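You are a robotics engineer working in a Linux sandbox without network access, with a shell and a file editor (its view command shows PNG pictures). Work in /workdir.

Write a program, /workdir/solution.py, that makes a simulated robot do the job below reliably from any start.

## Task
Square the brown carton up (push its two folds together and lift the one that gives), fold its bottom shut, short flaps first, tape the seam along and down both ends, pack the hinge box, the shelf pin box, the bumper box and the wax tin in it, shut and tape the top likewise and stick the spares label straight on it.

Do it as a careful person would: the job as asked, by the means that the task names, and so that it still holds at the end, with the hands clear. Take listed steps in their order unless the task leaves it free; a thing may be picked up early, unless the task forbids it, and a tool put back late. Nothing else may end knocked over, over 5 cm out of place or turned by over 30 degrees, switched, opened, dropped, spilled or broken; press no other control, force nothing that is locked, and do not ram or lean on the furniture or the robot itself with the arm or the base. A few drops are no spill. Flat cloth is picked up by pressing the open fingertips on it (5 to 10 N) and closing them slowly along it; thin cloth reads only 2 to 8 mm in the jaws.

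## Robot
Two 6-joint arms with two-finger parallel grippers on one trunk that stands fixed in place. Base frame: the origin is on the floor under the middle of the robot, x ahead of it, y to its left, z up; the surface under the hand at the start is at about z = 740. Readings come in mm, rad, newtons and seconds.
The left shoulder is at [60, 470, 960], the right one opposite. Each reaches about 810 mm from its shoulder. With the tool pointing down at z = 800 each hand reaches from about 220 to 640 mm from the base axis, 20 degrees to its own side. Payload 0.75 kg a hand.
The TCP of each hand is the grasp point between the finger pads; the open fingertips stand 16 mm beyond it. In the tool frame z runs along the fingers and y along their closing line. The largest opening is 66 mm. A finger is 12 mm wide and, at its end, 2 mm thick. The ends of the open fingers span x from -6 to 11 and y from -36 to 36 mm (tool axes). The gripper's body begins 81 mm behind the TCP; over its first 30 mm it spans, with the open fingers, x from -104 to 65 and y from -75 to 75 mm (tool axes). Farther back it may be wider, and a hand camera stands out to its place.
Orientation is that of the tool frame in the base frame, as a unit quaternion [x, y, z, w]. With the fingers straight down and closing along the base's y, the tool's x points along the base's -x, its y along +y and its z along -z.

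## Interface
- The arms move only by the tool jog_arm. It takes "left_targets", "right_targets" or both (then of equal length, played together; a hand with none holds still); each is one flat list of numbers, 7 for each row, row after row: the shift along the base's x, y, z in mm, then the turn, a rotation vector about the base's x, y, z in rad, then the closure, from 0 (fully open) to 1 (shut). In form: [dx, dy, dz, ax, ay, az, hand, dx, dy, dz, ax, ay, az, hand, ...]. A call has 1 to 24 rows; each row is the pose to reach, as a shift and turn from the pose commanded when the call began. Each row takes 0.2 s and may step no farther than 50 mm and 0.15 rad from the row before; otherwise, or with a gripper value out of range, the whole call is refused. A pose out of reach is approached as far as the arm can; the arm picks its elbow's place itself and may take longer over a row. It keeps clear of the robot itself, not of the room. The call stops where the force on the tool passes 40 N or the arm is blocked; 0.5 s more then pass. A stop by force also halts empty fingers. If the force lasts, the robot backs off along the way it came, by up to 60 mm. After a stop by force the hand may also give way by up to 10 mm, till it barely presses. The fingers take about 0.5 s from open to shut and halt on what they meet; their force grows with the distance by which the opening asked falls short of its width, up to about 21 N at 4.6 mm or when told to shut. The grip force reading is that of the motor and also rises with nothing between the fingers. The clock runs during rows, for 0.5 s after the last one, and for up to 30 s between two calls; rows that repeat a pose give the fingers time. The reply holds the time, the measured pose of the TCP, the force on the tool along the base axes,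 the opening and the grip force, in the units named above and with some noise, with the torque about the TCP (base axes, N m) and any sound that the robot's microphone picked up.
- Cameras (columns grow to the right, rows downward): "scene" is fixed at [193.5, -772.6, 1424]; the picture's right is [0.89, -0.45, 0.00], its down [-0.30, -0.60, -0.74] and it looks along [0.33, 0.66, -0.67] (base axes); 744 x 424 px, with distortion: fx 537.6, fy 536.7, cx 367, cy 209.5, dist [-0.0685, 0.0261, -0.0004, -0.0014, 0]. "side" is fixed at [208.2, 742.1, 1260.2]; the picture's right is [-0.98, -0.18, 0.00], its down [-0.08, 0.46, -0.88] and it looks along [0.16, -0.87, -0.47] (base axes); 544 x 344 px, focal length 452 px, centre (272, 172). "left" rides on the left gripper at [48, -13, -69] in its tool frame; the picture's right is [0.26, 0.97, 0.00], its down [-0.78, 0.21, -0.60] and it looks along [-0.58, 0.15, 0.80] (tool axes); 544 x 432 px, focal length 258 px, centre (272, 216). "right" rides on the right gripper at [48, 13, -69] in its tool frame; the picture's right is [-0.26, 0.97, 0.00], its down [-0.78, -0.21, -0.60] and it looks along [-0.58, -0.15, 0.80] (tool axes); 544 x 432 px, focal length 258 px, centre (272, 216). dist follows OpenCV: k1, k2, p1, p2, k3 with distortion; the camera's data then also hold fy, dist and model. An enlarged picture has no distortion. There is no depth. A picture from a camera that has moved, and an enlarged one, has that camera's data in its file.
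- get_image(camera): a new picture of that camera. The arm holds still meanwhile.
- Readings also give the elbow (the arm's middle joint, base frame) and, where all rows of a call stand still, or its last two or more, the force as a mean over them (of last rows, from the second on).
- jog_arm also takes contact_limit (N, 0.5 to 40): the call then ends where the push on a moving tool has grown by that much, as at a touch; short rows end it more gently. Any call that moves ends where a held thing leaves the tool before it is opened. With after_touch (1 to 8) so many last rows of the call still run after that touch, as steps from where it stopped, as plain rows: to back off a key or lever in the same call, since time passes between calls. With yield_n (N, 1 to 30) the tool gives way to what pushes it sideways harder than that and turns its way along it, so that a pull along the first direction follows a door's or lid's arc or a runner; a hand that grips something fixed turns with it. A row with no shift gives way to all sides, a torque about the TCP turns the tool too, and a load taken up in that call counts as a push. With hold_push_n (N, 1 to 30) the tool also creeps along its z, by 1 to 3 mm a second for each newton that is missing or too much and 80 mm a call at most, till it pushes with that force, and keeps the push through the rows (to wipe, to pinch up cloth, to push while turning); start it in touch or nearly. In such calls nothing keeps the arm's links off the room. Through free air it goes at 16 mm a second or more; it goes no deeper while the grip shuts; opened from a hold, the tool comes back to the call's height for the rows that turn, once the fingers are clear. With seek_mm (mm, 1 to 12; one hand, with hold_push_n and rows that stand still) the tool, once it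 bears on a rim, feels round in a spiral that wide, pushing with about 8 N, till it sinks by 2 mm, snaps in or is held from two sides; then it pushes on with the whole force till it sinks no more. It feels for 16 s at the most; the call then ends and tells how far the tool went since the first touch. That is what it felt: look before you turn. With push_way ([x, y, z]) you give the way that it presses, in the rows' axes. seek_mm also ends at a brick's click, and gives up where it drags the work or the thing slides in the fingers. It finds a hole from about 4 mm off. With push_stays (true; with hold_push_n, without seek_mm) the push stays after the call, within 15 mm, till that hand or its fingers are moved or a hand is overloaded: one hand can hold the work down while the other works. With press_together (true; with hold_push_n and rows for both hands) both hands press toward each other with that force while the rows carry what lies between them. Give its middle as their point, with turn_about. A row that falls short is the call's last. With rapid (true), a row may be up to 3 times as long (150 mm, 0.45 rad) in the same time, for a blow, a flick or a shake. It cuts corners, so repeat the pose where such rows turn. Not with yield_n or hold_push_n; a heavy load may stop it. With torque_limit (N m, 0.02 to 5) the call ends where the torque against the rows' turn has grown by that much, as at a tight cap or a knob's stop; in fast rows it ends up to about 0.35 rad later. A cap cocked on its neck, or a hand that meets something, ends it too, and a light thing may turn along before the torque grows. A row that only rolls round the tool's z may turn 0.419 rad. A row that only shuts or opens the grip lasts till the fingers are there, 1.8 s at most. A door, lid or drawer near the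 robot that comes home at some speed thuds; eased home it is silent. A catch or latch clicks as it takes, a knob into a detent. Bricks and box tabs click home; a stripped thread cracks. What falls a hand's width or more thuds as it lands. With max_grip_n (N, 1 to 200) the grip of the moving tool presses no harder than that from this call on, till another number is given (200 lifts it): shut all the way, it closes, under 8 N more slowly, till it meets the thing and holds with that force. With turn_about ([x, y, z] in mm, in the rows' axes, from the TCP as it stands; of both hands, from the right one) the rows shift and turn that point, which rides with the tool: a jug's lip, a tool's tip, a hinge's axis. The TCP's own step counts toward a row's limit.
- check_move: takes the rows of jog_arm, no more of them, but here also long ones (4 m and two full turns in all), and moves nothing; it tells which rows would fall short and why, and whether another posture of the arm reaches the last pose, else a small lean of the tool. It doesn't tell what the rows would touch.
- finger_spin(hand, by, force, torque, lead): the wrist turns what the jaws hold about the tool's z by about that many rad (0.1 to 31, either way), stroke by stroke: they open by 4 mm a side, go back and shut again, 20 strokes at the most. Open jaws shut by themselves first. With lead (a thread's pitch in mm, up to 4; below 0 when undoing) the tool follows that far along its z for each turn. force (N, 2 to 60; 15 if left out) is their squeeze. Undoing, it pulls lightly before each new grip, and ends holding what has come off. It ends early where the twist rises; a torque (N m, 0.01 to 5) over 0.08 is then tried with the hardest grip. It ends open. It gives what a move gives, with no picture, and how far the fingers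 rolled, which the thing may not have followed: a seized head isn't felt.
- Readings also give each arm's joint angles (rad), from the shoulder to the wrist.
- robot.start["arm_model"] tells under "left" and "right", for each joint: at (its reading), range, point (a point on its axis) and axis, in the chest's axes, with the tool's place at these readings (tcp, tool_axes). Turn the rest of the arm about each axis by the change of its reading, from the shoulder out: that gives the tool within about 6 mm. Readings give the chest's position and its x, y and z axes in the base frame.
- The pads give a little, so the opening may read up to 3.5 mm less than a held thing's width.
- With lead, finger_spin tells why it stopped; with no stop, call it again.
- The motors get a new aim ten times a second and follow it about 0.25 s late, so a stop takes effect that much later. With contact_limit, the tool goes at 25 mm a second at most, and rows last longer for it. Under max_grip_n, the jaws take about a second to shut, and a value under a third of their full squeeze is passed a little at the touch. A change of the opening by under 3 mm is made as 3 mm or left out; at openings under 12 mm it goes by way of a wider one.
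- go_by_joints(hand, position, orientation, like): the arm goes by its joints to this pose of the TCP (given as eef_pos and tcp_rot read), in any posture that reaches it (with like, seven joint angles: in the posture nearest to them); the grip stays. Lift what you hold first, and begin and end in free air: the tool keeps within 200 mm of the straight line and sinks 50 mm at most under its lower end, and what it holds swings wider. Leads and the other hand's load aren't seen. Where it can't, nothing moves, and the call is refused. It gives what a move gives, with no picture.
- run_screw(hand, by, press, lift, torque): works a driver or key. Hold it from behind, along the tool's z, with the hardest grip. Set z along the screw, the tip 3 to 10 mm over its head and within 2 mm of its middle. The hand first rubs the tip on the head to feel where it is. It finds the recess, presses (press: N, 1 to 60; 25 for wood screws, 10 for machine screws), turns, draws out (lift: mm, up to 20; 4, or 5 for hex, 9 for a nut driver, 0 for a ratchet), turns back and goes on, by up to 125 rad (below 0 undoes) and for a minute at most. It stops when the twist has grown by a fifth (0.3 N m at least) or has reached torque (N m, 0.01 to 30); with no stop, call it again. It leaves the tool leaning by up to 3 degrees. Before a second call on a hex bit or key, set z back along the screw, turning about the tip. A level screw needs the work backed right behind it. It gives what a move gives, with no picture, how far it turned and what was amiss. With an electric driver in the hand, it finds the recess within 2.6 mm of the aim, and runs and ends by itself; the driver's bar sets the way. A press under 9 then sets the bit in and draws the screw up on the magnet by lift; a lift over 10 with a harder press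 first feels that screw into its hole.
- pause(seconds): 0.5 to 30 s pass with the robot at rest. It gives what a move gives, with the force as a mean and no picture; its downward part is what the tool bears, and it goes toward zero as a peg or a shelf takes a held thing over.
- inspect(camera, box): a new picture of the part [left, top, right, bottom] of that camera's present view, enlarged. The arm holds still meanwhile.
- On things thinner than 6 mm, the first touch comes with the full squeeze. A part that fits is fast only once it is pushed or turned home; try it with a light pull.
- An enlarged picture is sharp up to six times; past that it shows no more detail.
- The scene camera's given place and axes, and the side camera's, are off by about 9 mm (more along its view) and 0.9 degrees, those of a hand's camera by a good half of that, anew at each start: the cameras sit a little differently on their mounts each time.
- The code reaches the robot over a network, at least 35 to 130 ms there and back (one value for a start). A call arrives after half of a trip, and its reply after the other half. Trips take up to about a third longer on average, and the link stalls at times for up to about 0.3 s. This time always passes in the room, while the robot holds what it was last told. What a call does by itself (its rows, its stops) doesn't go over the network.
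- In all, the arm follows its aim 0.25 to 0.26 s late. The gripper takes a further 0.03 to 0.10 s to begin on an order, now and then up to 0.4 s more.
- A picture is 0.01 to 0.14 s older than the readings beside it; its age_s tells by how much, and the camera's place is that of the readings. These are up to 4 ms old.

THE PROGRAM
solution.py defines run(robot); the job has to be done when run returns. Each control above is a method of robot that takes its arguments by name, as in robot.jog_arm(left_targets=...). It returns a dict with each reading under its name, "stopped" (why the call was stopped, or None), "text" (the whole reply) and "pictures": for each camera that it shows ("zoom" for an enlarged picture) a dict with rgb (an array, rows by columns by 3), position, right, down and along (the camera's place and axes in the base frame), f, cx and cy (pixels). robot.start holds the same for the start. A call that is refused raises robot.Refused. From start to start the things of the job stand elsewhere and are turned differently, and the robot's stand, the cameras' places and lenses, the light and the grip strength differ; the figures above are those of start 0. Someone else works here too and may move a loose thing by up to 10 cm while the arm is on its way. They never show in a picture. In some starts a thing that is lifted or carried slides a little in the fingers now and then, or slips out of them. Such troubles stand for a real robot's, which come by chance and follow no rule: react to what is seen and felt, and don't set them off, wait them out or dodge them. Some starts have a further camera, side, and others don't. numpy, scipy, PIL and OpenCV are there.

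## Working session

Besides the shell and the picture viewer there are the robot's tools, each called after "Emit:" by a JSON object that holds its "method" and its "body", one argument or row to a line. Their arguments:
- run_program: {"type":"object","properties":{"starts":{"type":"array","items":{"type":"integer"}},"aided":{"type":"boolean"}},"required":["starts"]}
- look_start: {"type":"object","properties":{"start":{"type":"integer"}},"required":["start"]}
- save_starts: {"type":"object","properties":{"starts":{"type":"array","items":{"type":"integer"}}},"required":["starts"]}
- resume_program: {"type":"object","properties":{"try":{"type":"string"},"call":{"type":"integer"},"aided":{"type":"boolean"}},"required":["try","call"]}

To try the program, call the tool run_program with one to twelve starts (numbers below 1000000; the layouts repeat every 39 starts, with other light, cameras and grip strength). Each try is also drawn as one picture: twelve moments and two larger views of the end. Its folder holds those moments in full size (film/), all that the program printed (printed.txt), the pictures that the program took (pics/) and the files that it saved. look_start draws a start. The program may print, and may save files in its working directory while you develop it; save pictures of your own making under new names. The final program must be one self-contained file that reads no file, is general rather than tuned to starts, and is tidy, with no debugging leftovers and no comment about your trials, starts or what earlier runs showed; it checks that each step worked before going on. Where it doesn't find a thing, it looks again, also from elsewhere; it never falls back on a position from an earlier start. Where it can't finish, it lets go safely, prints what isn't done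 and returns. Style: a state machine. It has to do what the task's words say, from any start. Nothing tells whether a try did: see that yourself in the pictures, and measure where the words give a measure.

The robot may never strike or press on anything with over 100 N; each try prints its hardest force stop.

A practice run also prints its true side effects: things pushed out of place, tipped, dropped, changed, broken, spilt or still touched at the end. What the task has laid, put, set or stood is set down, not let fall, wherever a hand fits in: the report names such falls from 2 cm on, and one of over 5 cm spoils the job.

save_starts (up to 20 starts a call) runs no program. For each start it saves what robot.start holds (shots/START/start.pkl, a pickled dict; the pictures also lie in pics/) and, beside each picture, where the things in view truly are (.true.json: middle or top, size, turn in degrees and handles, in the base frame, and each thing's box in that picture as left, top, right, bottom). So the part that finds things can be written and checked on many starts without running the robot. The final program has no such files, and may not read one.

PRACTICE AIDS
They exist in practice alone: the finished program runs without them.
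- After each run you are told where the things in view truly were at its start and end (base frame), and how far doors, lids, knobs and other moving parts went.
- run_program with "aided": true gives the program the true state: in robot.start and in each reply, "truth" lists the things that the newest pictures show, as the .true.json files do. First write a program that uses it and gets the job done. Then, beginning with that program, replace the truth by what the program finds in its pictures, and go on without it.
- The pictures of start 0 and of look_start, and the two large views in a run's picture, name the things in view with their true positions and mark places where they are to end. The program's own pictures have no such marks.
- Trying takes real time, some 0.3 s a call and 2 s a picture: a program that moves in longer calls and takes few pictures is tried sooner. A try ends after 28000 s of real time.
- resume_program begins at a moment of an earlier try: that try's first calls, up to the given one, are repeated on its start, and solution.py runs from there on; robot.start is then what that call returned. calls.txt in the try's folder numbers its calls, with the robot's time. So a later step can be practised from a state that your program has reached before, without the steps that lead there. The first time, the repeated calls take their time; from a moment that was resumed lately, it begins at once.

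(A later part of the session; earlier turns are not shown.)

```bash
cd /workdir; cat src/f_erect.py
```

```text
# ------------------------------------------- squaring the carton, turning it

class Squaring(namedtuple("Squaring", "origin axes x shift flip slant")):
    """The hands' poses while the flat carton opens to an angle: the left one blocks a fold, the right one lifts the other.

    They meet the folds at x, and take the carton to the right by shift."""

    TILT = 18

    def point(self, angle, y, z):
        return self.origin + self.axes @ vec(self.x, y - self.shift * np.clip((angle - 66) / 20, 0, 1), z)

    def lifter(self, angle, out=0, up=0, depth=None):
        """One fingertip reaches below the top of the fold by depth; by default so far that the other comes to bear."""
        cos, sin = np.cos(np.radians(angle)), np.sin(np.radians(angle))
        depth = depth or np.interp(angle, (70, 84), (16, 20.4))
        y = -35 - 171 * cos - 3.7 * sin + depth * min(np.tan(np.radians(self.TILT)), cos / sin)
        return tip_at(self.point(angle, y - out, 7 + 170 * sin - depth + up),
                      self.axes @ rx(self.TILT) @ rz(90 - 90 * self.flip) @ DOWN, 3.5, -33 * self.flip)

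    def blocker(self, angle, out=0, up=0):
        """Once the wall is steep, the fingertips leave the table and the hand leans away from it."""
        (azimuth, tilt), steep = self.slant, np.interp(angle, (62, 82), (0, 1))
        return tip_at(self.point(angle, 204 + out, 13 * np.sin(np.radians(tilt)) + up + 22 * steep),
                      lean(self.axes @ rz(azimuth) @ EY, tilt + steep * (36 - tilt)) @ rz(180))


class Erecting(Preparing):
    """The states that square the carton up, stand it on an end, spin it and roll it over."""

    def lay_out(self):
        """Choose where the carton is to be squared up and where it is to stand."""
        def cost(move):
            return np.linalg.norm(move[:2]) / 600 + abs(move[2] - swing) / 50

        self.station = self.choose_station(-150)
        swing = np.clip(self.flat.place[2], -8, 16) - self.flat.place[2]
        moves = sorted(corners(np.arange(-135, 91, 15), np.arange(-45, 106, 15), {swing, swing / 2, 0}), key=cost)
        fixed = [TRUNK, *self.feeder.boxes(), *self.gun.boxes()]
        best = -np.inf, None
        for move in moves:
            place = self.flat.place + move
            if move.any() and distances(self.flat.boxes(place)[0].points(25), fixed).min() < 12:
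                continue
            mark = self.plan_squaring(place, fixed)[0] - cost(move)
            if mark > best[0]:
                best = mark, place
            if best[0] > 0.8 - cost(move):
                break
        self.bench = best[1]
        return self.clear

    def choose_station(self, y):
        """A place near this y at which the carton has room to spin."""
        wish = vec(np.clip(self.table.front + 110, 350, 385), y)
        places = corners(wish[0] + np.arange(-15, 16, 5), y + np.arange(-60, 61, 5), (TABLE + 20,))
        room = distances(places[:, None] + drum(0, 0, 152, (0,)), [*self.feeder.boxes(), *self.gun.boxes()]).min(1)
        return places[np.argmax(10 * np.minimum(room, 22) - np.linalg.norm(places[:, :2] - wish, axis=1)), :2]

    def see_carton(self, hands=HANDS):
        """Look at the carton from both sides and bring what is known of it up to date.

        Once its bottom is shut, its outline is much the same every way up; the tape tells whether it has turned."""
        guesses = [self.carton, *filter(None, [self.former])]
        for tilts, turns in (((45, 35, 55), (10, 30, -10, 50)), ((30, 20), (50, 70, 30))):
            sights = {h: [(SIDE[h] * (90 + turn_), tilt) for turn_ in turns for tilt in tilts] for h in hands}
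            views = self.look(self.carton.pose()[0] + 20 * EZ, 400, sights)
            fits = [copy.copy(guess) for guess in guesses]
            marks = [guess.refit(views, self.table) for guess in fits]
            if max(marks) > 0.7:
                marks = [mark + 0.05 * guess.taped(views, -1 if guess.floored else 1).sum() for mark, guess in zip(marks, fits)]
                marks[0] += 0.08
                vars(self.carton).update(vars(fits[np.argmax(marks)]))
                self.former = None
                return views
        raise Failure("the carton is not as it should be")

    def see_flat(self):
        centre = self.flat.pose()[0]
        views = self.look(centre, 400, {h: [(SIDE[h] * (90 + a), tilt) for tilt in (35, 45) for a in (10, 30, 50)] for h in HANDS})
        if not (self.flat.refit(views) or self.flat.search(views, self.table)):
            self.find(self.flat)

    def drag(self):
        """Slide the flat carton under the fingertips to where it can be squared up. Towed by an end, it turns as well."""
        flat, spread = self.flat, 15000.0  # the square of the radius at which the table's friction acts
        for _ in range(7):
            self.see_flat()
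            centre, axes = flat.pose()
            (across, along, _), swing = (self.bench - flat.place) * (1, 1, 0) @ axes, np.radians(self.bench[2] - flat.place[2])
            if np.hypot(across, along) < 12 and abs(swing) < 0.11:
                break
            if abs(swing) > 0.11:
                across = np.copysign(max(abs(across), spread * abs(swing) / 140), across)
            lever = np.clip(-spread * swing * across / (across ** 2 + 400), -140, 140)

            def way(option):
                share, azimuth, tilt = option
                y = 10 + share * lever
                move = axes @ vec(across * (1 + (y - 10) ** 2 / spread), along, 0)
                touch = tip_at(centre + axes @ vec(0, y, np.interp(y, (35, 204), (13, 7))), axes @ rz(azimuth) @ lean(-EX, tilt), 3.5)
                there = shifted(touch, move + 8 * unit(move))
                return {RIGHT: [shifted(touch, 40 * EZ), touch, there, shifted(there, 40 * EZ)]}

            option, postures = self.choose(itertools.product((1, 0.6, 0.3, 0), (90, 45, 0, 135), (0, 8)), way, self.obstacles(flat), 0)
            _, touch, there, _ = way(option)[RIGHT]
            self.travel(postures, 0)
            self.place({RIGHT: shifted(touch, 8 * EZ)})
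            self.slide(RIGHT, touch, there, 8)
            flat.place = flat.place + axes @ vec(across, along, 0) + vec(0, 0, np.degrees(-option[0] * lever * across / spread))
        else:
            self.see_flat()
        return self.crack

    def plan_squaring(self, place, boxes, angle=2):
        """The mark of the best way to square the carton up at a place, that way, and the postures to begin in."""
        origin, axes = self.flat.pose(place)
        tube = Carton()
        for shift in (0, 30, 60, 90, 120):
            tube.place, tube.shear = vec(*(origin + axes @ vec(0, 146 - shift, 0))[:2], place[2]), 135
            if min(distances(box.points(30), boxes).min() for box in tube.boxes()) > 12:
                break
        best = -np.inf, None, None
        for x in (-10, -25, 8):
            lifts = []
            for flip in (1, -1):
                plan = Squaring(origin, axes, x, shift, flip, None)
                way = [plan.lifter(angle, 12, 50), plan.lifter(angle, 12, 4), *map(plan.lifter, np.linspace(angle + 8, 135, 6))]
                lifts.append((*self.rate(RIGHT, way, boxes, 0), plan))
            lift_mark, lift, plan = max(lifts, key=lambda result: result[0])
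            if lift_mark <= best[0]:
                continue
            for slant in ((0, 25), (20, 25), (35, 25), (0, 30), (20, 30), (35, 30), (20, 35), (35, 35)):
                plan = plan._replace(slant=slant)
                way = [plan.blocker(0, 8, 50), plan.blocker(0, 8), plan.blocker(90), plan.blocker(90, 90, 90)]
                mark, block = self.rate(LEFT, way, boxes, 1)
                mark = min(lift_mark, mark - (slant[1] - 25) / 20)
                if mark > max(best[0], -0.6):
                    best = mark, plan, {LEFT: block[0], RIGHT: lift[0]}
                if best[0] > 0.8:
                    return best
        return best

    def reach_folds(self, angle):
        """Set the left fingertips on the table beside one fold, with the right hand over the other."""
        _, plan, postures = self.plan_squaring(self.flat.place if angle == 2 else self.bench,
                                               self.obstacles(self.flat, self.carton), angle)
        if not plan:
            raise Failure("the hands cannot get at the carton's folds")
        self.arms[LEFT].grip, self.arms[RIGHT].grip = 1, 0
        self.travel(postures)
        self.place({LEFT: plan.blocker(0, 8, 6), RIGHT: plan.lifter(angle, 12, 9 if angle == 2 else 0)})
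        self.move({LEFT: [plan.blocker(0, 8)]}, 4, {LEFT: [ZERO, -8 * EZ]})
        return plan

    def push_folds(self, plan, stages, up=0, depth=None):
        """Go through stages: angle, gap, push along the carton, and how hard the left and the right hand press down."""
        along = plan.axes[:, 1]
        self.move({LEFT: [plan.blocker(a, gap) for a, gap, *_ in stages[1:]],
                   RIGHT: [plan.lifter(a, gap, up, depth) for a, gap, *_ in stages[1:]]}, 7,
                  {LEFT: [-f * along - z * EZ for *_, f, z, _ in stages], RIGHT: [f * along - z * EZ for *_, f, _, z in stages]})

    def crack(self):
        """Push the folds together and lift the one that gives. Lying flat, it gives only to a push at mid thickness."""
        plan = self.reach_folds(2)
        self.move({RIGHT: [plan.lifter(2, 12, 0, 12)]}, 4, {RIGHT: [ZERO, -5 * EZ]})
        up = self.pose(RIGHT)[0][2] - self.arms[RIGHT].aim[0][2] + (1, 2.5, -0.5, 4, -2)[self.failures["crack"] % 5]
        self.place({RIGHT: plan.lifter(2, 8, up, 3.5)}, 1, 3)
        give = max(abs(np.diff([arm.lead(arm.q, k * plan.axes[:, 1])[0] for k in (0, 1)])[0]) for arm in self.arms.values())
        push = min(16, 0.105 / give)
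        stages = [(2, 8, 0, 8, 0), *((2, 0, f, 10, 0) for f in np.linspace(2, push, 5))]
        self.push_folds(plan, stages, up, 3.5)
        span = apart(*map(self.pose, HANDS))[0]
        stages = [stages[-1], *((a, 0, push, 10, 0) for a in (6, 10, 16)), (22, 0, 0.8 * push, 8, 0), (30, 0, 0.6 * push, 6, 0)]
        self.push_folds(plan, stages, up, 3.5)
        opened = 3 < span - apart(*map(self.pose, HANDS))[0] < 27
        stages = [stages[-1], *((a, 0, 7, 5, 0) for a in (40, 50, 60, 50, 40))] if opened else [(30, 0, 0, 3, 0)]
        self.push_folds(plan, [*stages, (30, 0, 3, 3, 0), *((a, 4, 0, 2, 0) for a in (22, 12, 5)[:1 if opened else 3])], up, 3.5)
        self.move({h: [shifted(self.pose(h), SIDE[h] * 20 * plan.axes[:, 1] + z * EZ) for z in (3, 60)] for h in HANDS})
        if not opened:
            raise Failure("the carton does not open")
        self.carton.place, self.carton.shear, self.flat.place = self.flat.place, 16, None
        return self.assess

    def square(self):
        """Push on, and bend the walls so far past square that they spring back to square."""
        carton = self.carton
        self.bench = carton.place - rz(carton.place[2]) @ vec(0, 84 - 85 * np.cos(np.radians(carton.shear)), 0)
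        plan = self.reach_folds(carton.shear)
        stages = [(a, 0, 7, 5 * (a < 60), 0) for a in np.linspace(carton.shear, 82, 10)]
        self.push_folds(plan, [(carton.shear, 8, 0, 8, 0), *stages, (87, 0, 7, 0, 5), (92, 0, 6, 0, 10), (97, 0, 6, 0, 16)])
        self.move({LEFT: [plan.blocker(90, 25, 25), plan.blocker(90, 90, 90)]})
        self.withdraw(LEFT)
        self.move({RIGHT: [plan.lifter(a) for a in range(106, 135, 7)]}, 10, {RIGHT: 5 * plan.axes[:, 1] - 14 * EZ})
        self.wait(10)
        plan = plan._replace(origin=plan.origin - plan.shift * plan.axes[:, 1], shift=0)
        self.move({RIGHT: [plan.lifter(a, 0, 4) for a in range(127, 70, -7)]}, 12, free=False)
        self.move({RIGHT: [plan.lifter(72, 15, 20), plan.lifter(72, 20, 70)]})
        carton.place, carton.shear = vec(*plan.point(90, 75, 0)[:2], carton.place[2]), 86
        return self.assess

    def spin(self):
        """Give the standing carton a quarter turn: two fingertips push opposite walls."""
        carton = self.carton
        across = carton.across
        start, end = carton.place + vec(0, 0, 90) * across, vec(*self.station, -90)
        half, lever = (124, 60) if across else (89, 90)
        height, shares = carton.pose()[0][2] + 30, np.linspace(0, 1, 10)

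        def at(h, style, k, out=0, up=0):
            x, y, yaw = start + k * (end - start)
            point = vec(x, y, height + up) + SIDE[h] * rz(yaw) @ vec(-half - out - np.interp(yaw, (-45, 0), (0, 8)), lever, 0)
            return tip_at(point, lean(rz(style[0]) @ EY * SIDE[h], style[1]), -3)

        def way(h, style):
            return [at(h, style, 0, 20, 65), at(h, style, 0, 18), *(at(h, style, k) for k in shares),
                    at(h, style, 1, 20), at(h, style, 1, 20, 65)]

        ways, postures = {}, {}
        for h in HANDS:
            styles = itertools.product((2 - 6 * SIDE[h], -12 * SIDE[h], 8 * SIDE[h]), (50, 42, 58, 35))
            style, posture = self.choose(styles, lambda style: {h: way(h, style)}, self.obstacles(carton), 1)
            ways[h], postures[h] = way(h, style), posture[h]
        self.travel(postures, 1)
        self.place({h: ways[h][1] for h in HANDS}, 3)
        self.former, carton.place = copy.copy(carton), vec(*self.station, 0 if across else -90)
        carton.credit = carton.credit[::-1] if across else carton.credit + self.tape
        pushes = [ZERO, *(rz(-90 * k) @ EX * (0.5 + 1.5 * carton.floored) for k in shares), ZERO]
        self.move({h: ways[h][2:-1] for h in HANDS}, 12, {h: SIDE[h] * np.array(pushes) for h in HANDS})
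        self.move({h: ways[h][-1:] for h in HANDS})
        return self.assess

    def shift(self):
        """Clamp the standing carton by its ends and slide it to its station."""
        carton = self.carton
        start, goal, height = carton.place, vec(*self.station, 0), carton.pose()[0][2] + 32

        def at(h, slant, k, out=0, up=0):
            x, y, yaw = start + k * (goal - start)
            back = SIDE[h] * rz(yaw) @ EY
            return tip_at(vec(x, y, height + up) + (124 + out) * back, lean(back, slant), -6)

        def ways(slant):
            return {h: [at(h, slant, 0, 30, 70), at(h, slant, 0, 14), at(h, slant, 1), at(h, slant, 1, 30, 70)] for h in HANDS}

        slant, postures = self.choose((80, 76, 68, 58), ways, self.obstacles(carton), 0)
        clamp = 7 + 2 * carton.floored
        stages = [(0, 0, 0), (0, 0, 0), (0, 0, 3), (0, 0, clamp), (1, 0, clamp), (1, 0, clamp), (1, 0, 3), (1, 0, 0), (1, 4, 0), (1, 20, 0)]
        drag = (0.5 + carton.floored) * unit((goal - start) * (1, 1, 0))
        self.travel(postures, 0)
        self.place({h: way[1] for h, way in ways(slant).items()})
        self.move({h: [at(h, slant, k, out) for k, out, _ in stages[1:]] for h in HANDS}, 8,
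                  {h: [-SIDE[h] * f * EY + drag * k * (f > 0) for k, _, f in stages] for h in HANDS})
        carton.place = goal
        self.move({h: way[-1:] for h, way in ways(slant).items()})
        return self.assess

    def roll(self):
        """Clamp the carton by its ends and roll it away from the robot, so that its open end faces the robot."""
        carton = self.carton
        start, fixed = carton.place, self.obstacles(carton)

        def pose(goal, angle, lift=0):
            x, y, yaw = start + angle / 90 * (goal - start)
            t = np.radians(angle)
            return vec(x, y, TABLE + 89 * np.sin(t) + 136 * np.cos(t) + lift), rz(yaw) @ ry(angle)

        def at(h, option, angle, lift=0, out=0):
            slant, x, goal, twist = option
            back = SIDE[h] * EY
            return held(pose(goal, angle, lift), tip_at(x * EX + (124 + out) * back, ry(-twist) @ lean(back, slant), -6))

        def ways(option):
            return {h: [shifted(at(h, option, 0, 0, 30), 60 * EZ), at(h, option, 0, 0, 14), *(at(h, option, a, 14) for a in (0, 30, 60, 90)),
                        at(h, option, 90, -2, 22), shifted(at(h, option, 90, 0, 40), 90 * EZ)] for h in HANDS}

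        def room(goal):
            body = Box.spanning((-89, 89), (-124, 124), (-136, 53)).points(30)
            return min(distances(p + body @ R.T, fixed).min() for p, R in (pose(goal, a) for a in (30, 60, 90)))

        def ease(goal):
            rolled.place = goal
            return min(self.plan_standing(rolled, station)[0], 0.8)

        def squeeze(stages, step):
            self.move({h: [at(h, option, *stage[:3]) for stage in stages[1:]] for h in HANDS}, step,
                      {h: [-SIDE[h] * f * EY + 0.6 * (lift > 0) * EZ for _, lift, _, f in stages] for h in HANDS})
            return apart(*map(self.pose, HANDS))[0]

        rolled, station = Carton(), self.choose_station(-155)
        rolled.floored = True
        goals = corners((460, 435, 410), start[1] + vec(0, -25, 25, -50, 50, -75), (0,))
        goals = [(ease(goal), goal) for goal in goals if room(goal) > 10]
        goals = [goal for mark, goal in sorted(goals, key=lambda item: -item[0]) if mark > 0.3][:10]
        option, postures = self.choose(itertools.product((79, 76), (-30, -50), goals, (45, 60, 30)), ways, fixed, 0)
        self.travel(postures, 0)
        self.place({h: way[1] for h, way in ways(option).items()})
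        span = squeeze([(0, 0, 0, f) for f in (0, 0, 3, 6, 9)], 6)
        self.former, self.station, rolled.place = copy.copy(carton), station, option[2]
        vars(carton).update(vars(rolled))
        for angles in ((0, 0, 10, 20, 30), (30, 40, 50), (50, 60, 70), (70, 80, 90)):
            if squeeze([(a, 14, 0, 9) for a in angles], 15) < span - 16:
                self.move({h: [shifted(self.pose(h), 50 * SIDE[h] * EY + z * EZ) for z in (10, 50)] for h in HANDS}, 15, free=False)
                raise Failure("the carton has slipped from between the hands")
        squeeze([(90, 14, 0, 9), *((90, -2, out, f) for out, f in ((0, 9), (0, 6.5), (0, 4), (0, 2), (0, 0), (3, 0), (8, 0), (22, 0)))], 6)
        self.move({h: way[-1:] for h, way in ways(option).items()})
        return self.assess

    def plan_standing(self, carton, station):
        """The mark of the best way to pinch a lying carton's upper flap and swing it up, that way, and the posture to begin in."""
        start, yaw, shear = carton.pose()[0], carton.place[2], np.radians(carton.shear)
        rise, boxes = 52.5 if carton.floored else 136, self.obstacles(self.carton)
        best = -1, None, None
        for skew, y, flip in itertools.product((25, 40, 10, 55), (0, -25), (1, -1)):
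            def at(angle, lift=0, depth=115):
                k, t = angle / 90, np.radians(angle)
                centre = vec(*(start[:2] + k * (station - start[:2])), TABLE + 89 * np.cos(t) + rise * np.sin(t) + lift)
                hold = vec(86.5 * np.sin(shear), y - 86.5 * np.cos(shear), depth), frame(rx(skew) @ -EZ, flip * EX)
                return held((centre, rz(yaw * (1 - k)) @ ry(angle - 90)), hold)

            way = [at(0, depth=170), at(0), *(at(a, 22) for a in range(10, 81, 10)), at(90, 14), at(90), at(90, depth=175)]
            mark, Q = self.rate(RIGHT, way, boxes, 0.3)
            if mark > best[0]:
                best = mark, way, Q[0]
            if mark > 0.85:
                break
        return best

    def stand(self):
        """Pinch the upper flap of the lying carton and swing it up, so that the carton stands on its other end."""
        carton, arm = self.carton, self.arms[RIGHT]
        mark, way, posture = self.plan_standing(carton, self.station)
        if mark < -0.1:
            raise Failure("the hand cannot get at the carton's upper flap")
        before, grasp, *swing, down, off = way
        self.park(LEFT)
        self.travel({RIGHT: posture}, 0.3)
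        self.place({RIGHT: before})
        self.place({RIGHT: grasp}, step=20)
        self.grip({RIGHT: 1})
        self.former, arm.load = copy.copy(carton), 1.2 * EZ
        carton.lying, carton.place = False, vec(*self.station, 0)
        self.move({RIGHT: [*swing, down]}, 15)
        arm.load = ZERO
        self.grip({RIGHT: 0.5})
        self.move({RIGHT: [off]})
        return self.assess
```

```bash
cd /workdir; cat src/h_tape.py src/i_pack.py; cat dev.py; cat mk.sh e0.py; sed -n 365,393p src/a_core.py
```

```text
# --------------------------------------------------------------------- taping

class Taping(Folding):
    """The states that lay the tape. A strip runs up the right wall and past the middle of the seam."""

    GUN_WAYS = tuple(itertools.product((0, 4, -4, 8, -8), (0, 8, 16, 24)))  # how far the hand is twisted and leans back

    def hold_seam(self):
        """Set the left hand astride the seam."""
        way = [self.on_seam(LEFT, 0, 85, 70), self.on_seam(LEFT, 0, 55, 8), self.on_seam(LEFT, 0, 55)]
        self.travel(self.choose([0], lambda _: {LEFT: way})[1], 0)
        self.place({LEFT: way[1]}, 3)
        self.move({LEFT: way[2:]}, 4, {LEFT: [ZERO, -18 * EZ]})
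        return self.check_seam

    def gun_swings(self, place, hold, back):
        """The hand's way as the gun is tipped up on its nose at a place. A hand that leans back has less far to reach."""
        nose, way = held(self.gun.pose(place), (Gun.NOSE, np.eye(3))), []
        pivot = hold[:3] + self.gun.hand(hold)[1] @ Gun.PIVOT
        about = rz(180 * self.gun.upturned)
        for swing, rise in np.linspace((back, 0), (hold[3], min(hold[3] - back, 73)), 5):
            tipped = held(nose, (-ry(rise) @ Gun.NOSE, ry(rise)))
            way.append(held(held(tipped, self.gun.hand((*pivot, swing))), (-about @ Gun.PIVOT, about)))
        return way

    def check_seam(self):
        self.see_carton([RIGHT])
        if self.carton.long.min() < 82:
            raise Failure("the long flaps are not held down")
        return self.fetch_gun

    def fetch_gun(self):
        """Take the gun by its handle. Gripped lightly, its nose stays down as it is lifted, so it swings in the jaws.

        An upturned gun is drawn up by the handle's end till it hangs, and can then be laid down on its other side."""
        gun, arm = self.gun, self.arms[RIGHT]
        hold = Gun.HANGING if gun.upturned else Gun.HOLD

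        def way(option):
            twist, back = option
            poses = self.gun_swings(gun.place, hold + (0, 0, 0, 1), back)
            poses = [shifted(poses[0], 150 * EZ), shifted(poses[0], 50 * EZ), *poses, shifted(poses[-1], 60 * EZ)]
            return [(p, rz(twist) @ R) for p, R in poses]

        for _ in range(3):
            option, postures = self.choose(self.GUN_WAYS, lambda option: {RIGHT: way(option)}, self.obstacles(gun), 0.1)
            self.travel(postures, 0.1)
            if self.confirm(gun, self.view(RIGHT)):
                break
        else:
            raise Failure("the tape gun does not stay in its place")
        self.reach(RIGHT, gun, lambda: way(option))
        *swing, up = way(option)[3:]
        self.grip({RIGHT: 1}, max_grip_n=11)
        if not self.has_gun():
            raise Failure("the tape gun is not in the grip")
        if gun.home is None or not gun.astray and np.linalg.norm((gun.place - gun.home)[:2]) > 30:
            gun.home = gun.place
        gun.place, gun.hold, arm.load = None, hold, 2 * EZ
        gun.overturn(False)
        self.move({RIGHT: swing}, 18)
        self.grip({RIGHT: 1}, max_grip_n=200)
        arm.load = 3 * EZ
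        self.move({RIGHT: [up]}, 18)
        return self.return_gun if gun.astray else self.lay_tape

    def has_gun(self):
        return 16 < self.opening(RIGHT) < 27

    def check_gun(self):
        """Bring up to date how the gun sits in the jaws."""
        if not self.has_gun():
            raise Failure("the tape gun has left the grip")
        if self.gun.hold[3] < Gun.HANGING[3]:
            self.gun.refit_hold(self.view(RIGHT))
        p, R = self.gun.hand()
        self.arms[RIGHT].carried = (np.vstack([box.points(35) for box in self.gun.bulk[1:]]) - p) @ R

    def roller_at(self, y, z, slant=None, swing=0):
        """The hand's pose with the roller at y and so high over the flaps; at the wall the gun lies as level as the table allows."""
        roller = self.carton.point(0, y, 52.5 + z)
        if slant is None:
            slant = min(78, 60.2 + np.degrees(np.arcsin(np.clip((roller[2] - TABLE - 57) / 120, -1, 1))))
        R = self.carton.pose()[1] @ rx(slant) @ np.column_stack([-EZ, -EY, -EX])
        return held((roller - R @ Gun.ROLLER, R), self.gun.hand(self.gun.hold + vec(0, 0, 0, swing)))

    def press_on(self, pieces, spot_of, way, forces):
        """Press the roller on one piece after another until tape is heard to come off; returns how often it was.

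        The tries vary in force, in place and in the gun's angle, and the one that worked last comes first.
        Between them the roller is eased, as rolling under load drags the carton along."""
        tries, rips = list(zip(forces, itertools.cycle((0, 6)), (0, 0, 0, -3, 3, 0, -5, 5))), 0
        for piece in pieces:
            for force, shift, swing in tries:
                spot = spot_of(*Carton.PIECES[piece], shift, swing)
                self.move({RIGHT: [shifted(spot, -3 * way), spot, spot]}, 4, {RIGHT: np.outer((0, 0, 0.6, 1), force * way)})
                if self.heard("rip"):
                    tries.sort(key=lambda other: other != (force, shift, swing))
                    rips += 1
                    break
        return rips

    def lay_tape(self):
        carton, at, toward = self.carton, self.roller_at, self.carton.pose()[1][:, 1]
        bare = {i: piece for i, piece in enumerate(Carton.PIECES[:10]) if not self.tape[i]}
        wall, seam = {i: z for i, (_, z) in bare.items() if z}, {i: y for i, (y, z) in bare.items() if not z}
        self.check_gun()
        way = [at(-215, 30, 45), at(-175, -42), at(-136, -42), at(-136, -10), at(-112, 28, 15), at(14, 13, 15)]
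        self.travel(self.choose([0], lambda _: {RIGHT: way}, [TRUNK])[1])
        astray = (self.on_seam(LEFT, 0, 55)[0] - self.pose(LEFT)[0]) * EX
        self.move({LEFT: [shifted(self.arms[LEFT].aim, astray / 2 - 2 * EZ)]}, 2, {LEFT: -24 * EZ})
        if wall:
            self.check_gun()
            self.move({RIGHT: [at(-175, min(wall.values()))]}, 20)
            self.place({RIGHT: at(-146, min(wall.values()))})
            rips = self.press_on(wall, lambda _, z, shift, swing: at(-136, z - 2 + shift, None, swing), toward,
                                 (4.5, 4.5, 6, 6, 6, 7.5, 7.5, 7.5))
            carton.credit[list(wall)] += 0.35 + 0.7 * rips / len(wall)  # on a wall in the shade, the sound tells more than the look
            carton.place[:2] += toward[:2] * np.clip((self.pose(RIGHT)[0] - self.arms[RIGHT].aim[0]) @ toward - 1, 0, 20)
            self.move({RIGHT: [at(-152, max(wall.values()) + 5), at(-150, 0), at(-140, 30, 45)]}, 15)
        if seam:
            self.move({RIGHT: [at(min(seam.values()), 30, 15)]}, 15)
            self.check_gun()
            self.place({RIGHT: at(min(seam.values()) - 2, 21, 15)}, step=5)
            self.press_on(seam, lambda y, _, shift, swing: at(y - 2 + shift, 13, 15, swing), -EZ, (6, 7, 9, 9, 9, 13, 11, 11))
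            carton.credit[list(seam)] += 0.35
            self.move({RIGHT: [shifted(self.pose(RIGHT), 30 * EZ), at(-20, 140, 15)]}, 22)
        self.move({RIGHT: [at(-200, 100, 15)]}, 25)
        return self.return_gun

    def return_gun(self):
        """Set the gun's nose down, and lay it over on its side where it was."""
        gun, arm = self.gun, self.arms[RIGHT]
        self.check_gun()

        def way(option):
            twist, back = option
            poses = self.gun_swings(gun.home + vec(0, 0, twist), gun.hold, back)[::-1]
            return {RIGHT: [shifted(poses[0], 70 * EZ), *poses]}

        option, postures = self.choose(self.GUN_WAYS, way, [TRUNK])
        self.travel(postures)
        self.check_gun()
        self.move({RIGHT: way(option)[RIGHT][1:]}, 15, free=False)
        gun.place, gun.hold = gun.home + vec(0, 0, option[0]), None
        arm.unload()
        self.move({RIGHT: [arm.aim]}, free=False)
        self.grip({RIGHT: 0.2})
        self.move({RIGHT: [shifted(arm.aim, 150 * EZ)]})
        gun.astray = True
        self.confirm(gun, self.view(RIGHT))
        gun.astray = np.linalg.norm((gun.place - gun.home)[:2]) > 28 or abs(wrap(gun.place[2] - gun.home[2], 360)) > 20
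        self.withdraw(LEFT)
        return self.assess


# --------------------------------------------------------------------- packing

class Packing(Taping):
    """The states that pack the goods. They are stacked under the seam, clear of the short flaps as these are bent in."""

    STACK = ((15, 0), (50, 40), (-23, 40), (-20, 70))  # for each good: its x in the carton, and its height over the floor

    def slot(self, good, twist):
        """A good's pose in the stack."""
        x, z = self.STACK[self.goods.index(good)]
        return held(self.carton.pose(), (vec(x, 0, z - 48.8), rz(twist)))

    def descent(self, good, hold, twist):
        """The hand's way from over the mouth down to a good's slot."""
        p, R = self.slot(good, twist)
        return [held((vec(*p[:2], TABLE + 208), R), hold), held((p, R), hold)]

    def ascent(self, good, hold, place=None):
        """The hand's way up with a good, at last leaning toward its shoulder."""
        p, R = held(good.pose(place), hold)
        tilt = turn(0.35 * np.cross(EZ, unit((self.arms[RIGHT].shoulder - p) * (1, 1, 0))))
        return [(p, R), (p + 95 * EZ, R), (p + 220 * EZ, tilt @ R)]

    def entries(self, good):
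        """The holds and twists with which the right hand finds room in the carton, and their marks."""
        found, boxes = [], self.obstacles(good)
        for hold in self.holds(good):
            twist = heading(hold[1][:, 1] * (1, -1, 1)) + 90
            if abs(hold[1][2, 1]) < 0.05:
                found += [(self.rate(RIGHT, self.descent(good, hold, t), boxes, closure(good.size[1] + 10))[0], hold, t)
                          for t in (twist, twist + 180)]
        best = max(mark for mark, *_ in found)
        return [entry for entry in found if entry[0] > max(0, min(0.6, best - 0.2))]

    def plan_packing(self, good, entries, place, *without):
        """The mark of the best way to pack a good from a place, its hold and twist, and the posture to begin in."""
        best, boxes = (-1, None, None, None), self.obstacles(good, *without)
        for _, hold, twist in entries:
            way = [*self.approach(good, hold, place), *self.ascent(good, hold, place), self.descent(good, hold, twist)[0]]
            mark, Q = self.rate(RIGHT, way, boxes, 0)
            if mark > best[0]:
                best = mark, hold, twist, Q[0]
            if mark > 0.8:
                break
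        return best

    def relay(self):
        """With the left hand, bring the next good to where the right one can take it."""
        good = self.unpacked()[0]
        entries, wall = self.entries(good), self.carton.point(0, 124, 0)[1]

        def handovers(*without):
            places, rated = self.free_places(good, np.arange(240, 440, 25), wall + vec(85, 100, 115),
                                             [good.place[2]] if good.is_round else range(0, 360, 30), without=without), []
            for place in sorted(places, key=lambda place: np.linalg.norm(place[:2] - (280, wall)) + abs(wrap(place[2], 180)) / 2):
                rated.append((self.plan_packing(good, entries, place, *without)[0], place))
                if sum(mark > 0.7 for mark, _ in rated) >= 8:
                    break
            return [place for mark, place in sorted(rated, key=lambda item: -min(item[0], 0.7)) if mark > 0.2][:20]

        if self.transfer(LEFT, good, handovers()):
            return self.pack
        if self.make_room(good, handovers(*self.unpacked()), [Box.spanning((0, 700), (-500, wall + 45), (TABLE, TABLE + 100))]):
            return self.relay
        return self.nudge(good)

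    def pack(self):
        """Set the next good on the stack."""
        good = self.unpacked()[0]
        mark, hold, twist, posture = self.plan_packing(good, self.entries(good), good.place)
        if mark < 0.05:
            return self.relay
        self.make_way(RIGHT)
        self.travel({RIGHT: posture}, 0)
        if not self.confirm(good, self.view(RIGHT)):
            return self.pack
        self.take(RIGHT, good, hold)
        self.carry([*self.ascent(good, hold, self.carrying[3])[1:], self.descent(good, hold, twist)[0]], 25)
        over, down = self.descent(good, hold, twist)
        self.place({RIGHT: over}, 3)
        self.carry([shifted(down, 10 * EZ)], 20, contact_limit=14)
        self.place({RIGHT: shifted(down, 8 * EZ)}, tries=1)
        self.carry([shifted(down, -EZ)], 4, free=False)
        p, R = self.slot(good, twist)
        good.foot = p[2]
        self.let_go((*p[:2], heading(R[:, 0])), [shifted(down, 45 * EZ), over])
        if not good.refit(self.look(p, 330, {RIGHT: itertools.product((-120, -90, -150), (15, 22))})):
            self.lost = good
            raise Failure(f"the {good.name} is not on the stack")
        self.stow(good)
        return self.assess

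    def stow(self, good):
        """Count a good as packed. From then on it goes where the carton goes."""
        self.packed.append(good)
        if not self.unpacked():
            self.things = [thing for thing in self.things if thing not in self.goods]


import pickle,time,os
np.set_printoptions(precision=1,suppress=True,linewidth=220)
_log=[]; _trace=[]
def print(*a):
    if LOUD: __import__('builtins').print(*a); return
    if not _log: _log.append(open('log.txt','w'))
    _log[0].write(' '.join(map(str,a))+'\n'); _log[0].flush()
LOUD=__name__=='solution' and 'dry' in ''.join(__import__('sys').argv[:1]) or __import__('sys').argv[:1]==['x']
class Counted:
    def __init__(s,robot,n): s.r,s.n,s.start,s.Refused,s.truth,s.fresh,s.clock=robot,n,robot.start,robot.Refused,{},set(),0
    def __getattr__(s,k):
        if k=='r' or k.startswith('__'): raise AttributeError(k)
        f=getattr(s.r,k)
        def g(**a):
            r=f(**a); s.n+=1; s.clock=r.get('clock',s.clock)
            if r.get('truth'): s.fresh={t['name'] for t in r['truth']}; s.truth.update({t['name']:t for t in r['truth']})
            if r.get('stopped'): print('  #%d STOP'%s.n,r['stopped'][:130])
            for l in r.get('text','').split('\n'):
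                if l.startswith('heard'): print('  #%d'%s.n,l[:90])
            return r
        return g
def part(b,n): return b.robot.truth.get('brown carton '+n)
def cstate(b):
    o=[]
    for n,t in sorted(b.robot.truth.items()):
        if n not in b.robot.fresh: continue
        if n=='brown carton' and t['tilt']%90>2 and t['tilt']%90<88: o.append('tilt%.0f'%t['tilt'])
        elif n.startswith('brown carton') and 'now' in t and (n.endswith('left wall') or abs(t['now'])>2.5 and 'flap' in n): o.append(''.join(w[0] if w!='bottom' else 'B' for w in n.split()[2:])+f"={t['now']:.0f}")
    try:
        l,r=vec(*part(b,'left wall')['centre']),vec(*part(b,'right wall')['centre'])
        if l[1]<r[1]: l,r=r,l
        o.insert(0,'c%s y%.1f'%(((l+r)/2).round().astype(int).tolist(),heading(l-r)-90))
    except TypeError: pass
    return ' '.join(o)
def pr(b,tag='',hs=HANDS,extra=''):
    print('  #%d'%b.robot.n,tag,*['%s%s F%s'%(h[0],(b.pose(h)[0]).round().astype(int).tolist(),b.force(h).round().astype(int).tolist()) for h in hs],cstate(b),extra)
TRUE={'tape gun':'red tape gun'}
def compare(b,thing):
    t=b.robot.truth.get(TRUE.get(thing.name,thing.name))
    if thing.name=='flat carton' and 'brown carton' in b.robot.truth:
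        t=dict(b.robot.truth['brown carton']); a=np.radians(t['yaw']); t['centre']=vec(*t['centre'])+85*vec(np.cos(a),np.sin(a),0)
    if t is None or thing.place is None: return '%s %s'%(thing.name,thing.place)
    return '%s %s err %s %.0f'%(thing.name.split()[0],thing.place.round().astype(int).tolist(),(thing.place[:2]-t['centre'][:2]).round(1),0 if len(thing.yaws)==1 else wrap(thing.place[2]-t['yaw'],90))
def unfold(b,views):
    "the right wall, top and left wall of a shut carton, rectified from each view"
    c=b.carton
    if c.lying or c.long.min()<75: return
    S=np.arange(-230,230.); X=np.arange(-95,95.); p,R=c.pose()
    g=np.dstack(np.broadcast_arrays(X[:,None],np.clip(S,-123.8,123.8)[None],52.5-np.maximum(abs(S)-123.8,0)[None]))
    print('   taped',''.join('.#'[int(k)] for k in c.taped(views)))
    im=np.vstack([v.from_above(v.rgb,p+g@R.T) for v in views]); im[:5,10::20]=255
    cv2.imwrite('top_%d.png'%b.robot.n,im[...,::-1])
def dump(name,views,*rest):
    views=[copy.copy(v) for v in views]
    for v in views: v.shares,v.known,v.lit=None,{},None
    pickle.dump((views,*rest),open(name,'wb'))
class Dev(Job):
    VERBOSE=(); now=''; SPLIT={}
    def read(s,reply):
        r=super().read(reply)
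        if hasattr(s.robot,'n') and 'left_opening' in reply and not LOUD:
            if not _trace: _trace.append(open('trace.txt','w'))
            I=lambda v:','.join(str(int(round(x))) for x in v); o=[]
            for h in getattr(s,'moved',HANDS):
                p,R=s.pose(h); t=getattr(s,'target',{}).get(h)
                o.append('%s[%s]%s F[%s] o%.0f'%(h[0],I(p),'' if t is None else ' e[%s]'%I(p-s.arms[h].pose(t)[0]),I(s.force(h)),s.opening(h)))
            T=s.robot.truth; name=s.carrying[1].name if getattr(s,'carrying',0) else 'red tape gun' if getattr(s,'gun',0) and s.gun.hold is not None else 'spares label' if 'label' in s.now else getattr(s,'watch','')
            _trace[0].write('#%d %s %s %s %s\n'%(s.robot.n,s.now,' '.join(o),cstate(s),'%s%s[%s] y%.0f t%.0f'%('' if name in s.robot.fresh else '~',name[:5],I(T[name]['centre']),T[name].get('yaw',0),T[name].get('tilt',0)) if name in T else '')); _trace[0].flush()
        return r
    def follow(s,tracks,*a,**k):
        s.target={h:Q[-1] for h,Q in tracks.items()}; s.tracks=tracks
        try: return super().follow(tracks,*a,**k)
        finally: s.target=s.tracks={}
    def play(s,commands,**k):
        s.moved=list(commands); n=len(next(iter(commands.values()))); step=s.SPLIT.get(s.now,n)
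        if step>=n: return super().play(commands,**k)
        T=getattr(s,'tracks',{})
        for i in range(0,n,step):
            s.target={h:Q[min(i+step,len(Q))-1] for h,Q in T.items()}; super().play({h:Q[i:i+step] for h,Q in commands.items()},**k)
    def see_carton(s,*a,**k):
        c0=copy.copy(s.carton),s.former; look=s.look; s.look=lambda *a,**k:(setattr(s,'last',look(*a,**k)) or s.last)
        try: v=super().see_carton(*a,**k); unfold(s,v); return v
        finally:
            del s.look; dump('see_%d.pkl'%s.robot.n,s.last,c0,s.table,cstate(s))
            c=s.carton; print('  #%d seen'%s.robot.n,c.place,'sh %.0f'%c.shear,c.short.round(),c.long.round(),np.round(getattr(s,'marks',0),2).tolist(),'| true',cstate(s))
    def pack(s):
        g=s.unpacked()[0]
        try: return super().pack()
        finally:
            if g in s.packed: print('  packed',compare(s,g),s.robot.truth[g.name]['centre'],s.robot.truth[g.name].get('tilt'))
    def stick_label(s):
        try: return super().stick_label()
        finally: print('  label in hand',getattr(s.label,'debug',0),s.robot.truth.get('spares label'))
    def confirm(s,thing,view,*a):
        s.watch=TRUE.get(thing.name,thing.name); r=super().confirm(thing,view,*a); print('  #%d confirm'%s.robot.n,r,compare(s,thing)); return r
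    def check_gun(s):
        v=s.view; s.view=lambda h:(s.kept.append(v(h)) or s.kept[-1]); s.kept=[]
        try: super().check_gun()
        finally:
            del s.view; t=s.robot.truth.get('red tape gun')
            if t and s.kept:
                p,R=held(s.pose(RIGHT),inverse(s.gun.hand())); print('  #%d hold'%s.robot.n,s.gun.hold,'centre err',p+R@vec(0,0,29)-t['centre'],'tilt %.0f/%.0f yaw %.0f/%.0f'%(np.degrees(np.arccos(R[2,2])),t['tilt'],heading(R[:,0]),t['yaw']))
                pickle.dump((s.kept[-1],t,s.gun.hold),open('gun_%d.pkl'%s.robot.n,'wb'))
            s.kept=[]
    def move(s,ways,*a,**k):
        r=super().move(ways,*a,**k)
        if s.now in s.VERBOSE: pr(s,'',list(ways))
        return r
class Any(pickle.Unpickler):
    def find_class(s,m,n): return globals()[n] if m in('<run_path>','solution') else type(n,(),{}) if m=='__main__' else super().find_class(m,n)
def register():
    import sys,types
    sys.modules.setdefault(__name__,types.ModuleType(__name__)).__dict__.update(globals())
def defaults(b):
    register()
    f=Job(type('R',(),{'start':b.reply})())
    for k,v in f.__dict__.items(): b.__dict__.setdefault(k,v)
    for n in ('carton','gun','feeder','label'):
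        for k,v in getattr(f,n).__dict__.items(): getattr(b,n).__dict__.setdefault(k,v)
def start(robot,ck=None):
    if ck:
        import glob
        n,state,d=Any(open(glob.glob('/workdir/runs/%s*/ck_%s.pkl'%ck)[0],'rb')).load()
        b=Dev.__new__(Dev); b.__dict__.update(d); b.robot=Counted(robot,n); b.progress=None; defaults(b); b.read(robot.start)
        if robot.start.get('truth'): b.robot.truth={t['name']:t for t in robot.start['truth']}
        return b,getattr(b,state)
    register(); b=Dev(Counted(robot,0)); return b,b.calibrate
def save(b,state):
    d={k:v for k,v in b.__dict__.items() if k not in('robot','last') and not callable(v)}; d['reply']={k:v for k,v in d['reply'].items() if k!='pictures'}
    pickle.dump((b.robot.n,state.__name__,d),open('ck_%d.pkl'%b.robot.n,'wb'))
def drive(b,state,stop=(),most=110,catch=True):
    while state and (most:=most-1)>=0:
        b.now=state.__name__
        if b.now not in('calibrate','survey'): save(b,state)
        print('== #%d t=%.0f cpu %.0f %s'%(b.robot.n,b.robot.clock,time.process_time(),b.now))
        if b.now in stop: break
        if b.now=='lay_out': print('  ',' | '.join(compare(b,t) for t in b.things if t is not b.carton),'front',b.table.front)
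        state=b.step(state) if catch else state()
        if max(b.failures.values(),default=0)>=b.MOST_FAILURES: b.give_up(); break
        if b.now=='lay_out': print('   station',b.station,'bench',b.bench)
def surveyed(robot):
    "skip the calibration on a start that has one on file"
    import glob
    for f in glob.glob('/workdir/v/sv*.pkl'):
        n,state,d=Any(open(f,'rb')).load()
        if np.abs(vec(*d['reply']['left_joint angles'])-robot.start['left_joint angles']).max()<.01 and np.abs(vec(*d['reply']['right_joint angles'])-robot.start['right_joint angles']).max()<.01:
            b=Dev.__new__(Dev); b.__dict__.update(d); b.robot=Counted(robot,0); b.read(robot.start); b.now=''; defaults(b)
            for a in b.arms.values(): b.rebase(a)
            b.park(*HANDS); return b,b.lay_out
def true_gun(b):
    "true roller place in the true carton's frame, slant and cant"
    from scipy.optimize import least_squares
    t=b.robot.truth['red tape gun']; c=vec(*t['centre']); h=vec(*t['handles'][0])-c
    p0,R0=held(b.pose(RIGHT),inverse(b.gun.hand()))
    def res(r):
        R=turn(r)@R0
        return [*(R@vec(-86.5,-18,0)*0+R@HV-h),(np.degrees(np.arccos(R[2,2]))-t['tilt'])*1.5,*(r*2)]
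    R=turn(least_squares(res,ZERO).x)@R0
    C,yaw=true_carton(b); Y=rz(yaw); Rc=Y.T@R
    return (c+R@(Gun.ROLLER-vec(0,0,29))-C)@Y-52.5*EZ,np.degrees(np.arctan2(Rc[1,0],-Rc[2,0])),np.degrees(np.arcsin(Rc[2,2])),np.degrees(np.arcsin(Rc[1,2]))
HV=vec(-94,-18,0)
def true_carton(b):
    "true centre and yaw of a standing carton from the parts in view"
    T=b.robot.truth; best=None
    for p,q,o in (('',' back wall',0),(' left wall',' right wall',90),(' front bottom flap',' back bottom flap',0),(' front top flap',' back top flap',0),(' left bottom flap',' right bottom flap',90)):
        p,q='brown carton'+p,'brown carton'+q
        if p in T and q in T and (best is None or not best[0]) and abs(T[p].get('now',0)-T[q].get('now',0))*('flap' in p)<4:
            u,w=vec(*T[p]['centre']),vec(*T[q]['centre']); f=p in b.robot.fresh and q in b.robot.fresh
            if best is None or f: best=f,(u+w)/2,wrap(heading(u-w)-o,180)
    if best is None: return b.carton.pose()[0],b.carton.place[2]
    best[1][2]=b.carton.pose()[0][2]
    return best[1:]
def prg(b,tag=''):
    p,R=held(b.pose(RIGHT),inverse(b.gun.hand())); c,Y=b.carton.pose(); tr,s,cant,toe=true_gun(b)
    print('  #%d'%b.robot.n,tag,'est',((p+R@Gun.ROLLER-c)@Y-52.5*EZ).round(),'true',tr.round(),'s%.0f c%.0f t%.0f'%(s,cant,toe),'F',b.force(RIGHT).round(),b.force(LEFT).round()[2],true_carton(b)[0][:2],'%.1f'%true_carton(b)[1])
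#!/bin/bash
cat src/*.py dev.py e.py > solution.py; date +%T
def run(robot):
    b,s=start(robot)
    drive(b,s,most=150)
    print('END failures',dict(+b.failures))

    def sweep(self, routes):
        """Go by the joints through postures, which is for free air only; a straight wrist is passed in one quick row."""
        for _ in range(3):
            for h, arm in ((h, self.arms[h]) for h in routes):
                route = [arm.q, *routes[h]]
                while flips := [i for i in range(1, len(route)) if route[i - 1][4] * route[i][4] < 0]:
                    before, after = route[flips[0] - 1:flips[0] + 1]
                    near = before + (after - before) * before[4] / (before[4] - after[4])
                    near[4] = 0.21 * np.sign(before[4])
                    self.interpolate({h: [*route[1:flips[0]], near]})
                    self.follow({h: [arm.q - 2 * near[4] * np.eye(6)[4]]}, rapid=True)
                    route = [after, *route[flips[0]:]]
                routes[h] = route[1:]
            self.interpolate(routes)
            routes = {h: route[-1:] for h, route in routes.items() if np.abs(self.arms[h].q - route[-1]).max() > 0.25}
            if not routes:
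                return
        raise Failure("an arm did not get to its posture")

    def interpolate(self, routes):
        tracks = {h: self.arms[h].between([self.arms[h].q, *route])[1:] for h, route in routes.items()}
        rows = max(map(len, tracks.values()))
        self.follow({h: Q[np.minimum(np.arange(rows), len(Q) - 1)] for h, Q in tracks.items()})

    def grip(self, closures, **options):
        for h, closure in closures.items():
            self.arms[h].grip = closure
        self.play({h: [self.arms[h].command] * 2 for h in closures}, **options)
```

```bash
cd /workdir; ls runs | tail -22; ls runs/124_start221 runs/124_start221/pics | head -30; ls runs/124_start221/pics | wc -l; cat runs/124_start221/printed.txt; cat dry.py | head -80
```

```text
123_start97
123_start99
124_start200
124_start201
124_start202
124_start203
124_start204
124_start205
124_start206
124_start207
124_start208
124_start209
124_start210
124_start221
125_start200
125_start202
125_start205
125_start209
125_start210
125_start221
126_start202
127_start209
runs/124_start221:
calls.txt
film
film.png
pics
printed.txt
solution.py

runs/124_start221/pics:
000_left.json
000_left.png
000_right.json
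000_right.png
000_scene.json
000_scene.png
000_side.json
000_side.png
004_left.json
004_left.png
006_left.json
006_left.png
009_left.json
009_left.png
013_left.json
013_left.png
016_left.json
016_left.png
018_left.json
018_left.png
021_left.json
214
pack: the wax tin has been moved
relay: the wax tin is not where it was
relay: the wax tin is not where it was
relay: the wax tin is not where it was
relay: the wax tin is not where it was
relay: the wax tin is not where it was
relay: the wax tin is not where it was
Not done: packing the wax tin, packing the shelf pin box, packing the bumper box, shutting and taping the top, sticking the label on
# dry.py SOURCE [first] [stop]: run the states with ideal kinematics and no pictures. SOURCE: cal set number or run/ck
import sys,glob,pickle,time
__name__='solution'
import types; M=sys.modules['solution']=types.ModuleType('solution')
exec('\n'.join(open(f).read() for f in sorted(glob.glob('/workdir/src/*.py'))+['/workdir/dev.py']),M.__dict__); globals().update({k:v for k,v in M.__dict__.items() if not k.startswith('__')})
class Fake:
    n=0; clock=0; truth={}; fresh=set()
class Dry(Job):
    quiet=False; width=None; laid=np.zeros(18,bool)
    def follow(s,tracks,forces=None,free=True,rest=1,**o):
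        for h,Q in tracks.items():
            a=s.arms[h]; m=min((np.array(Q)-a.LIMITS[0]).min(),(a.LIMITS[1]-np.array(Q)).min())
            if m<0.03 and not s.quiet: print('     margin',h,round(m,2),Q[-1])
            a.q=np.array(Q[-1]); a.goal=a.command=a.q
        s.robot.clock+=.2*len(Q)+.7; s.robot.n+=1
    def play(s,*a,**k): s.robot.clock+=1
    def wait(s,t): s.robot.clock+=t
    def view(s,h): s.robot.clock+=3; return None
    def opening(s,h): return 66*(1-s.arms[h].grip)
    def short_angle(s,h): return 170
    def check_gun(s):
        s.arms[RIGHT].grip=2/3; Gun.refit_hold=lambda *a:True; super().check_gun()
    def grip(s,c,**k): super().grip({h:2/3 if s.now=='fetch_gun' and v==1 else v for h,v in c.items()},**k)
    def has(s,h,g): return True
    def has_gun(s): return True
    def confirm(s,t,v,*a): return True
    def heard(s,x): return 1
    def see_carton(s,*a):
        s.former=None; return super().see_carton(*a)
    def lay_tape(s):
        r=super().lay_tape(); s.laid[:10]=True; return r
    def spin(s):
        r=super().spin(); s.laid=s.laid[::-1] if s.carton.place[2]==0 else s.laid; return r
    def fold_long(s):
        s.laid=np.zeros(18,bool); Carton.taped=lambda c,v,e=1:s.laid.copy(); return super().fold_long()
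    def plan_standing(s,*a):
        r=super().plan_standing(*a)
        if s.now=='stand' and (r[0]<.5 or not s.quiet): print('     stand %.2f'%r[0],s.carton.place.round(),s.station)
        return r
    def plan_packing(s,g,e,p,*w):
        r=super().plan_packing(g,e,p,*w)
        if s.now=='pack' and r[0]>.05 and (r[0]<.5 or not s.quiet or max(x[0] for x in e)<.5): print('     pack %s %.2f'%(g.name,r[0]),np.round([x[0] for x in e][:5],2).tolist(),'pitch %.0f'%np.degrees(np.arccos(-r[1][1][2,2])))
        return r
    def choose(s,options,way_of,boxes=(),grip=None,least=-.1):
        import inspect; who=inspect.stack()[1].function
        o,q=super().choose(options,way_of,boxes,grip,least); m=[round(float(s.rate(h,w,boxes,grip)[0]),2) for h,w in way_of(o).items()]
        if min(m)<.5 or not s.quiet and who!='look': print('     %s %s %s'%(who,str(o)[:50].replace('\n',''),m))
        return o,q
    def plan_squaring(s,*a):
        r=super().plan_squaring(*a)
        if s.now!='lay_out' and r[1]: print('     square %.2f'%r[0],r[1][2:])
        return r
    def transfer(s,h,g,places):
        p=g.place; r=super().transfer(h,g,places)
        if not s.quiet or not r: print('     transfer',h,g.name,p.round(),'->',g.place.round() if r else 'NO',len(places))
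        return r
def surveyed(s):
    f=f'/workdir/v/sv{s}.pkl'
    if not glob.glob(f):
        D,T,S=pickle.load(open(f'/workdir/runs/080_start{s}/cal.pkl','rb'))
        Fake.start=S; b=Dry(Fake())
        for h,q,c in D: b.arms[h].q=q; b.views.append(View(b.arms[h],c,66))
        b.points=calibrate(b.views)
        for h,arm in b.arms.items(): arm.table_tone=table_tone([v for v in b.views if v.arm is arm]); arm.q=arm.goal=arm.command=b.PARK
        b.survey(); b.robot.truth={t['name']:t for t in T}
        print(' | '.join(compare(b,t) for t in b.things if t is not b.carton),b.table.front)
        pickle.dump((0,'lay_out',{k:v for k,v in b.__dict__.items() if k!='robot'}),open(f,'wb'))
    return f
def load(src):
    f=surveyed(src) if src.isdigit() else src if src.endswith('.pkl') else glob.glob('/workdir/runs/%s*/ck_%s.pkl'%tuple(src.split('/')))[0]
    n,state,d=Any(open(f,'rb')).load(); b=Dry(type('F',(Fake,),{'start':d['reply']})()); b.__dict__.update(d); defaults(b); return b,state
def dry(b,state,stop=None):
    Thing.refit=lambda s,v,st=None:(st and setattr(s,'place',st[0])) or True; Carton.refit=lambda s,*a,**k:True; Carton.taped=lambda *a:np.zeros(18,bool); Label.refit_hold=lambda *a:True
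    state=getattr(b,state)
    while state and state.__name__!=stop:
        b.now=state.__name__; t=time.time()
        if not b.quiet: print('  ',b.now,'t=%.0f'%b.robot.clock)
        state=state()
        if b.now=='lay_out': print('     flat',b.flat.place.round(),'move',(b.bench-b.flat.place).round(),'station',b.station.round())
        if time.time()-t>6: print('     cpu %s %.0f'%(b.now,time.time()-t))
```

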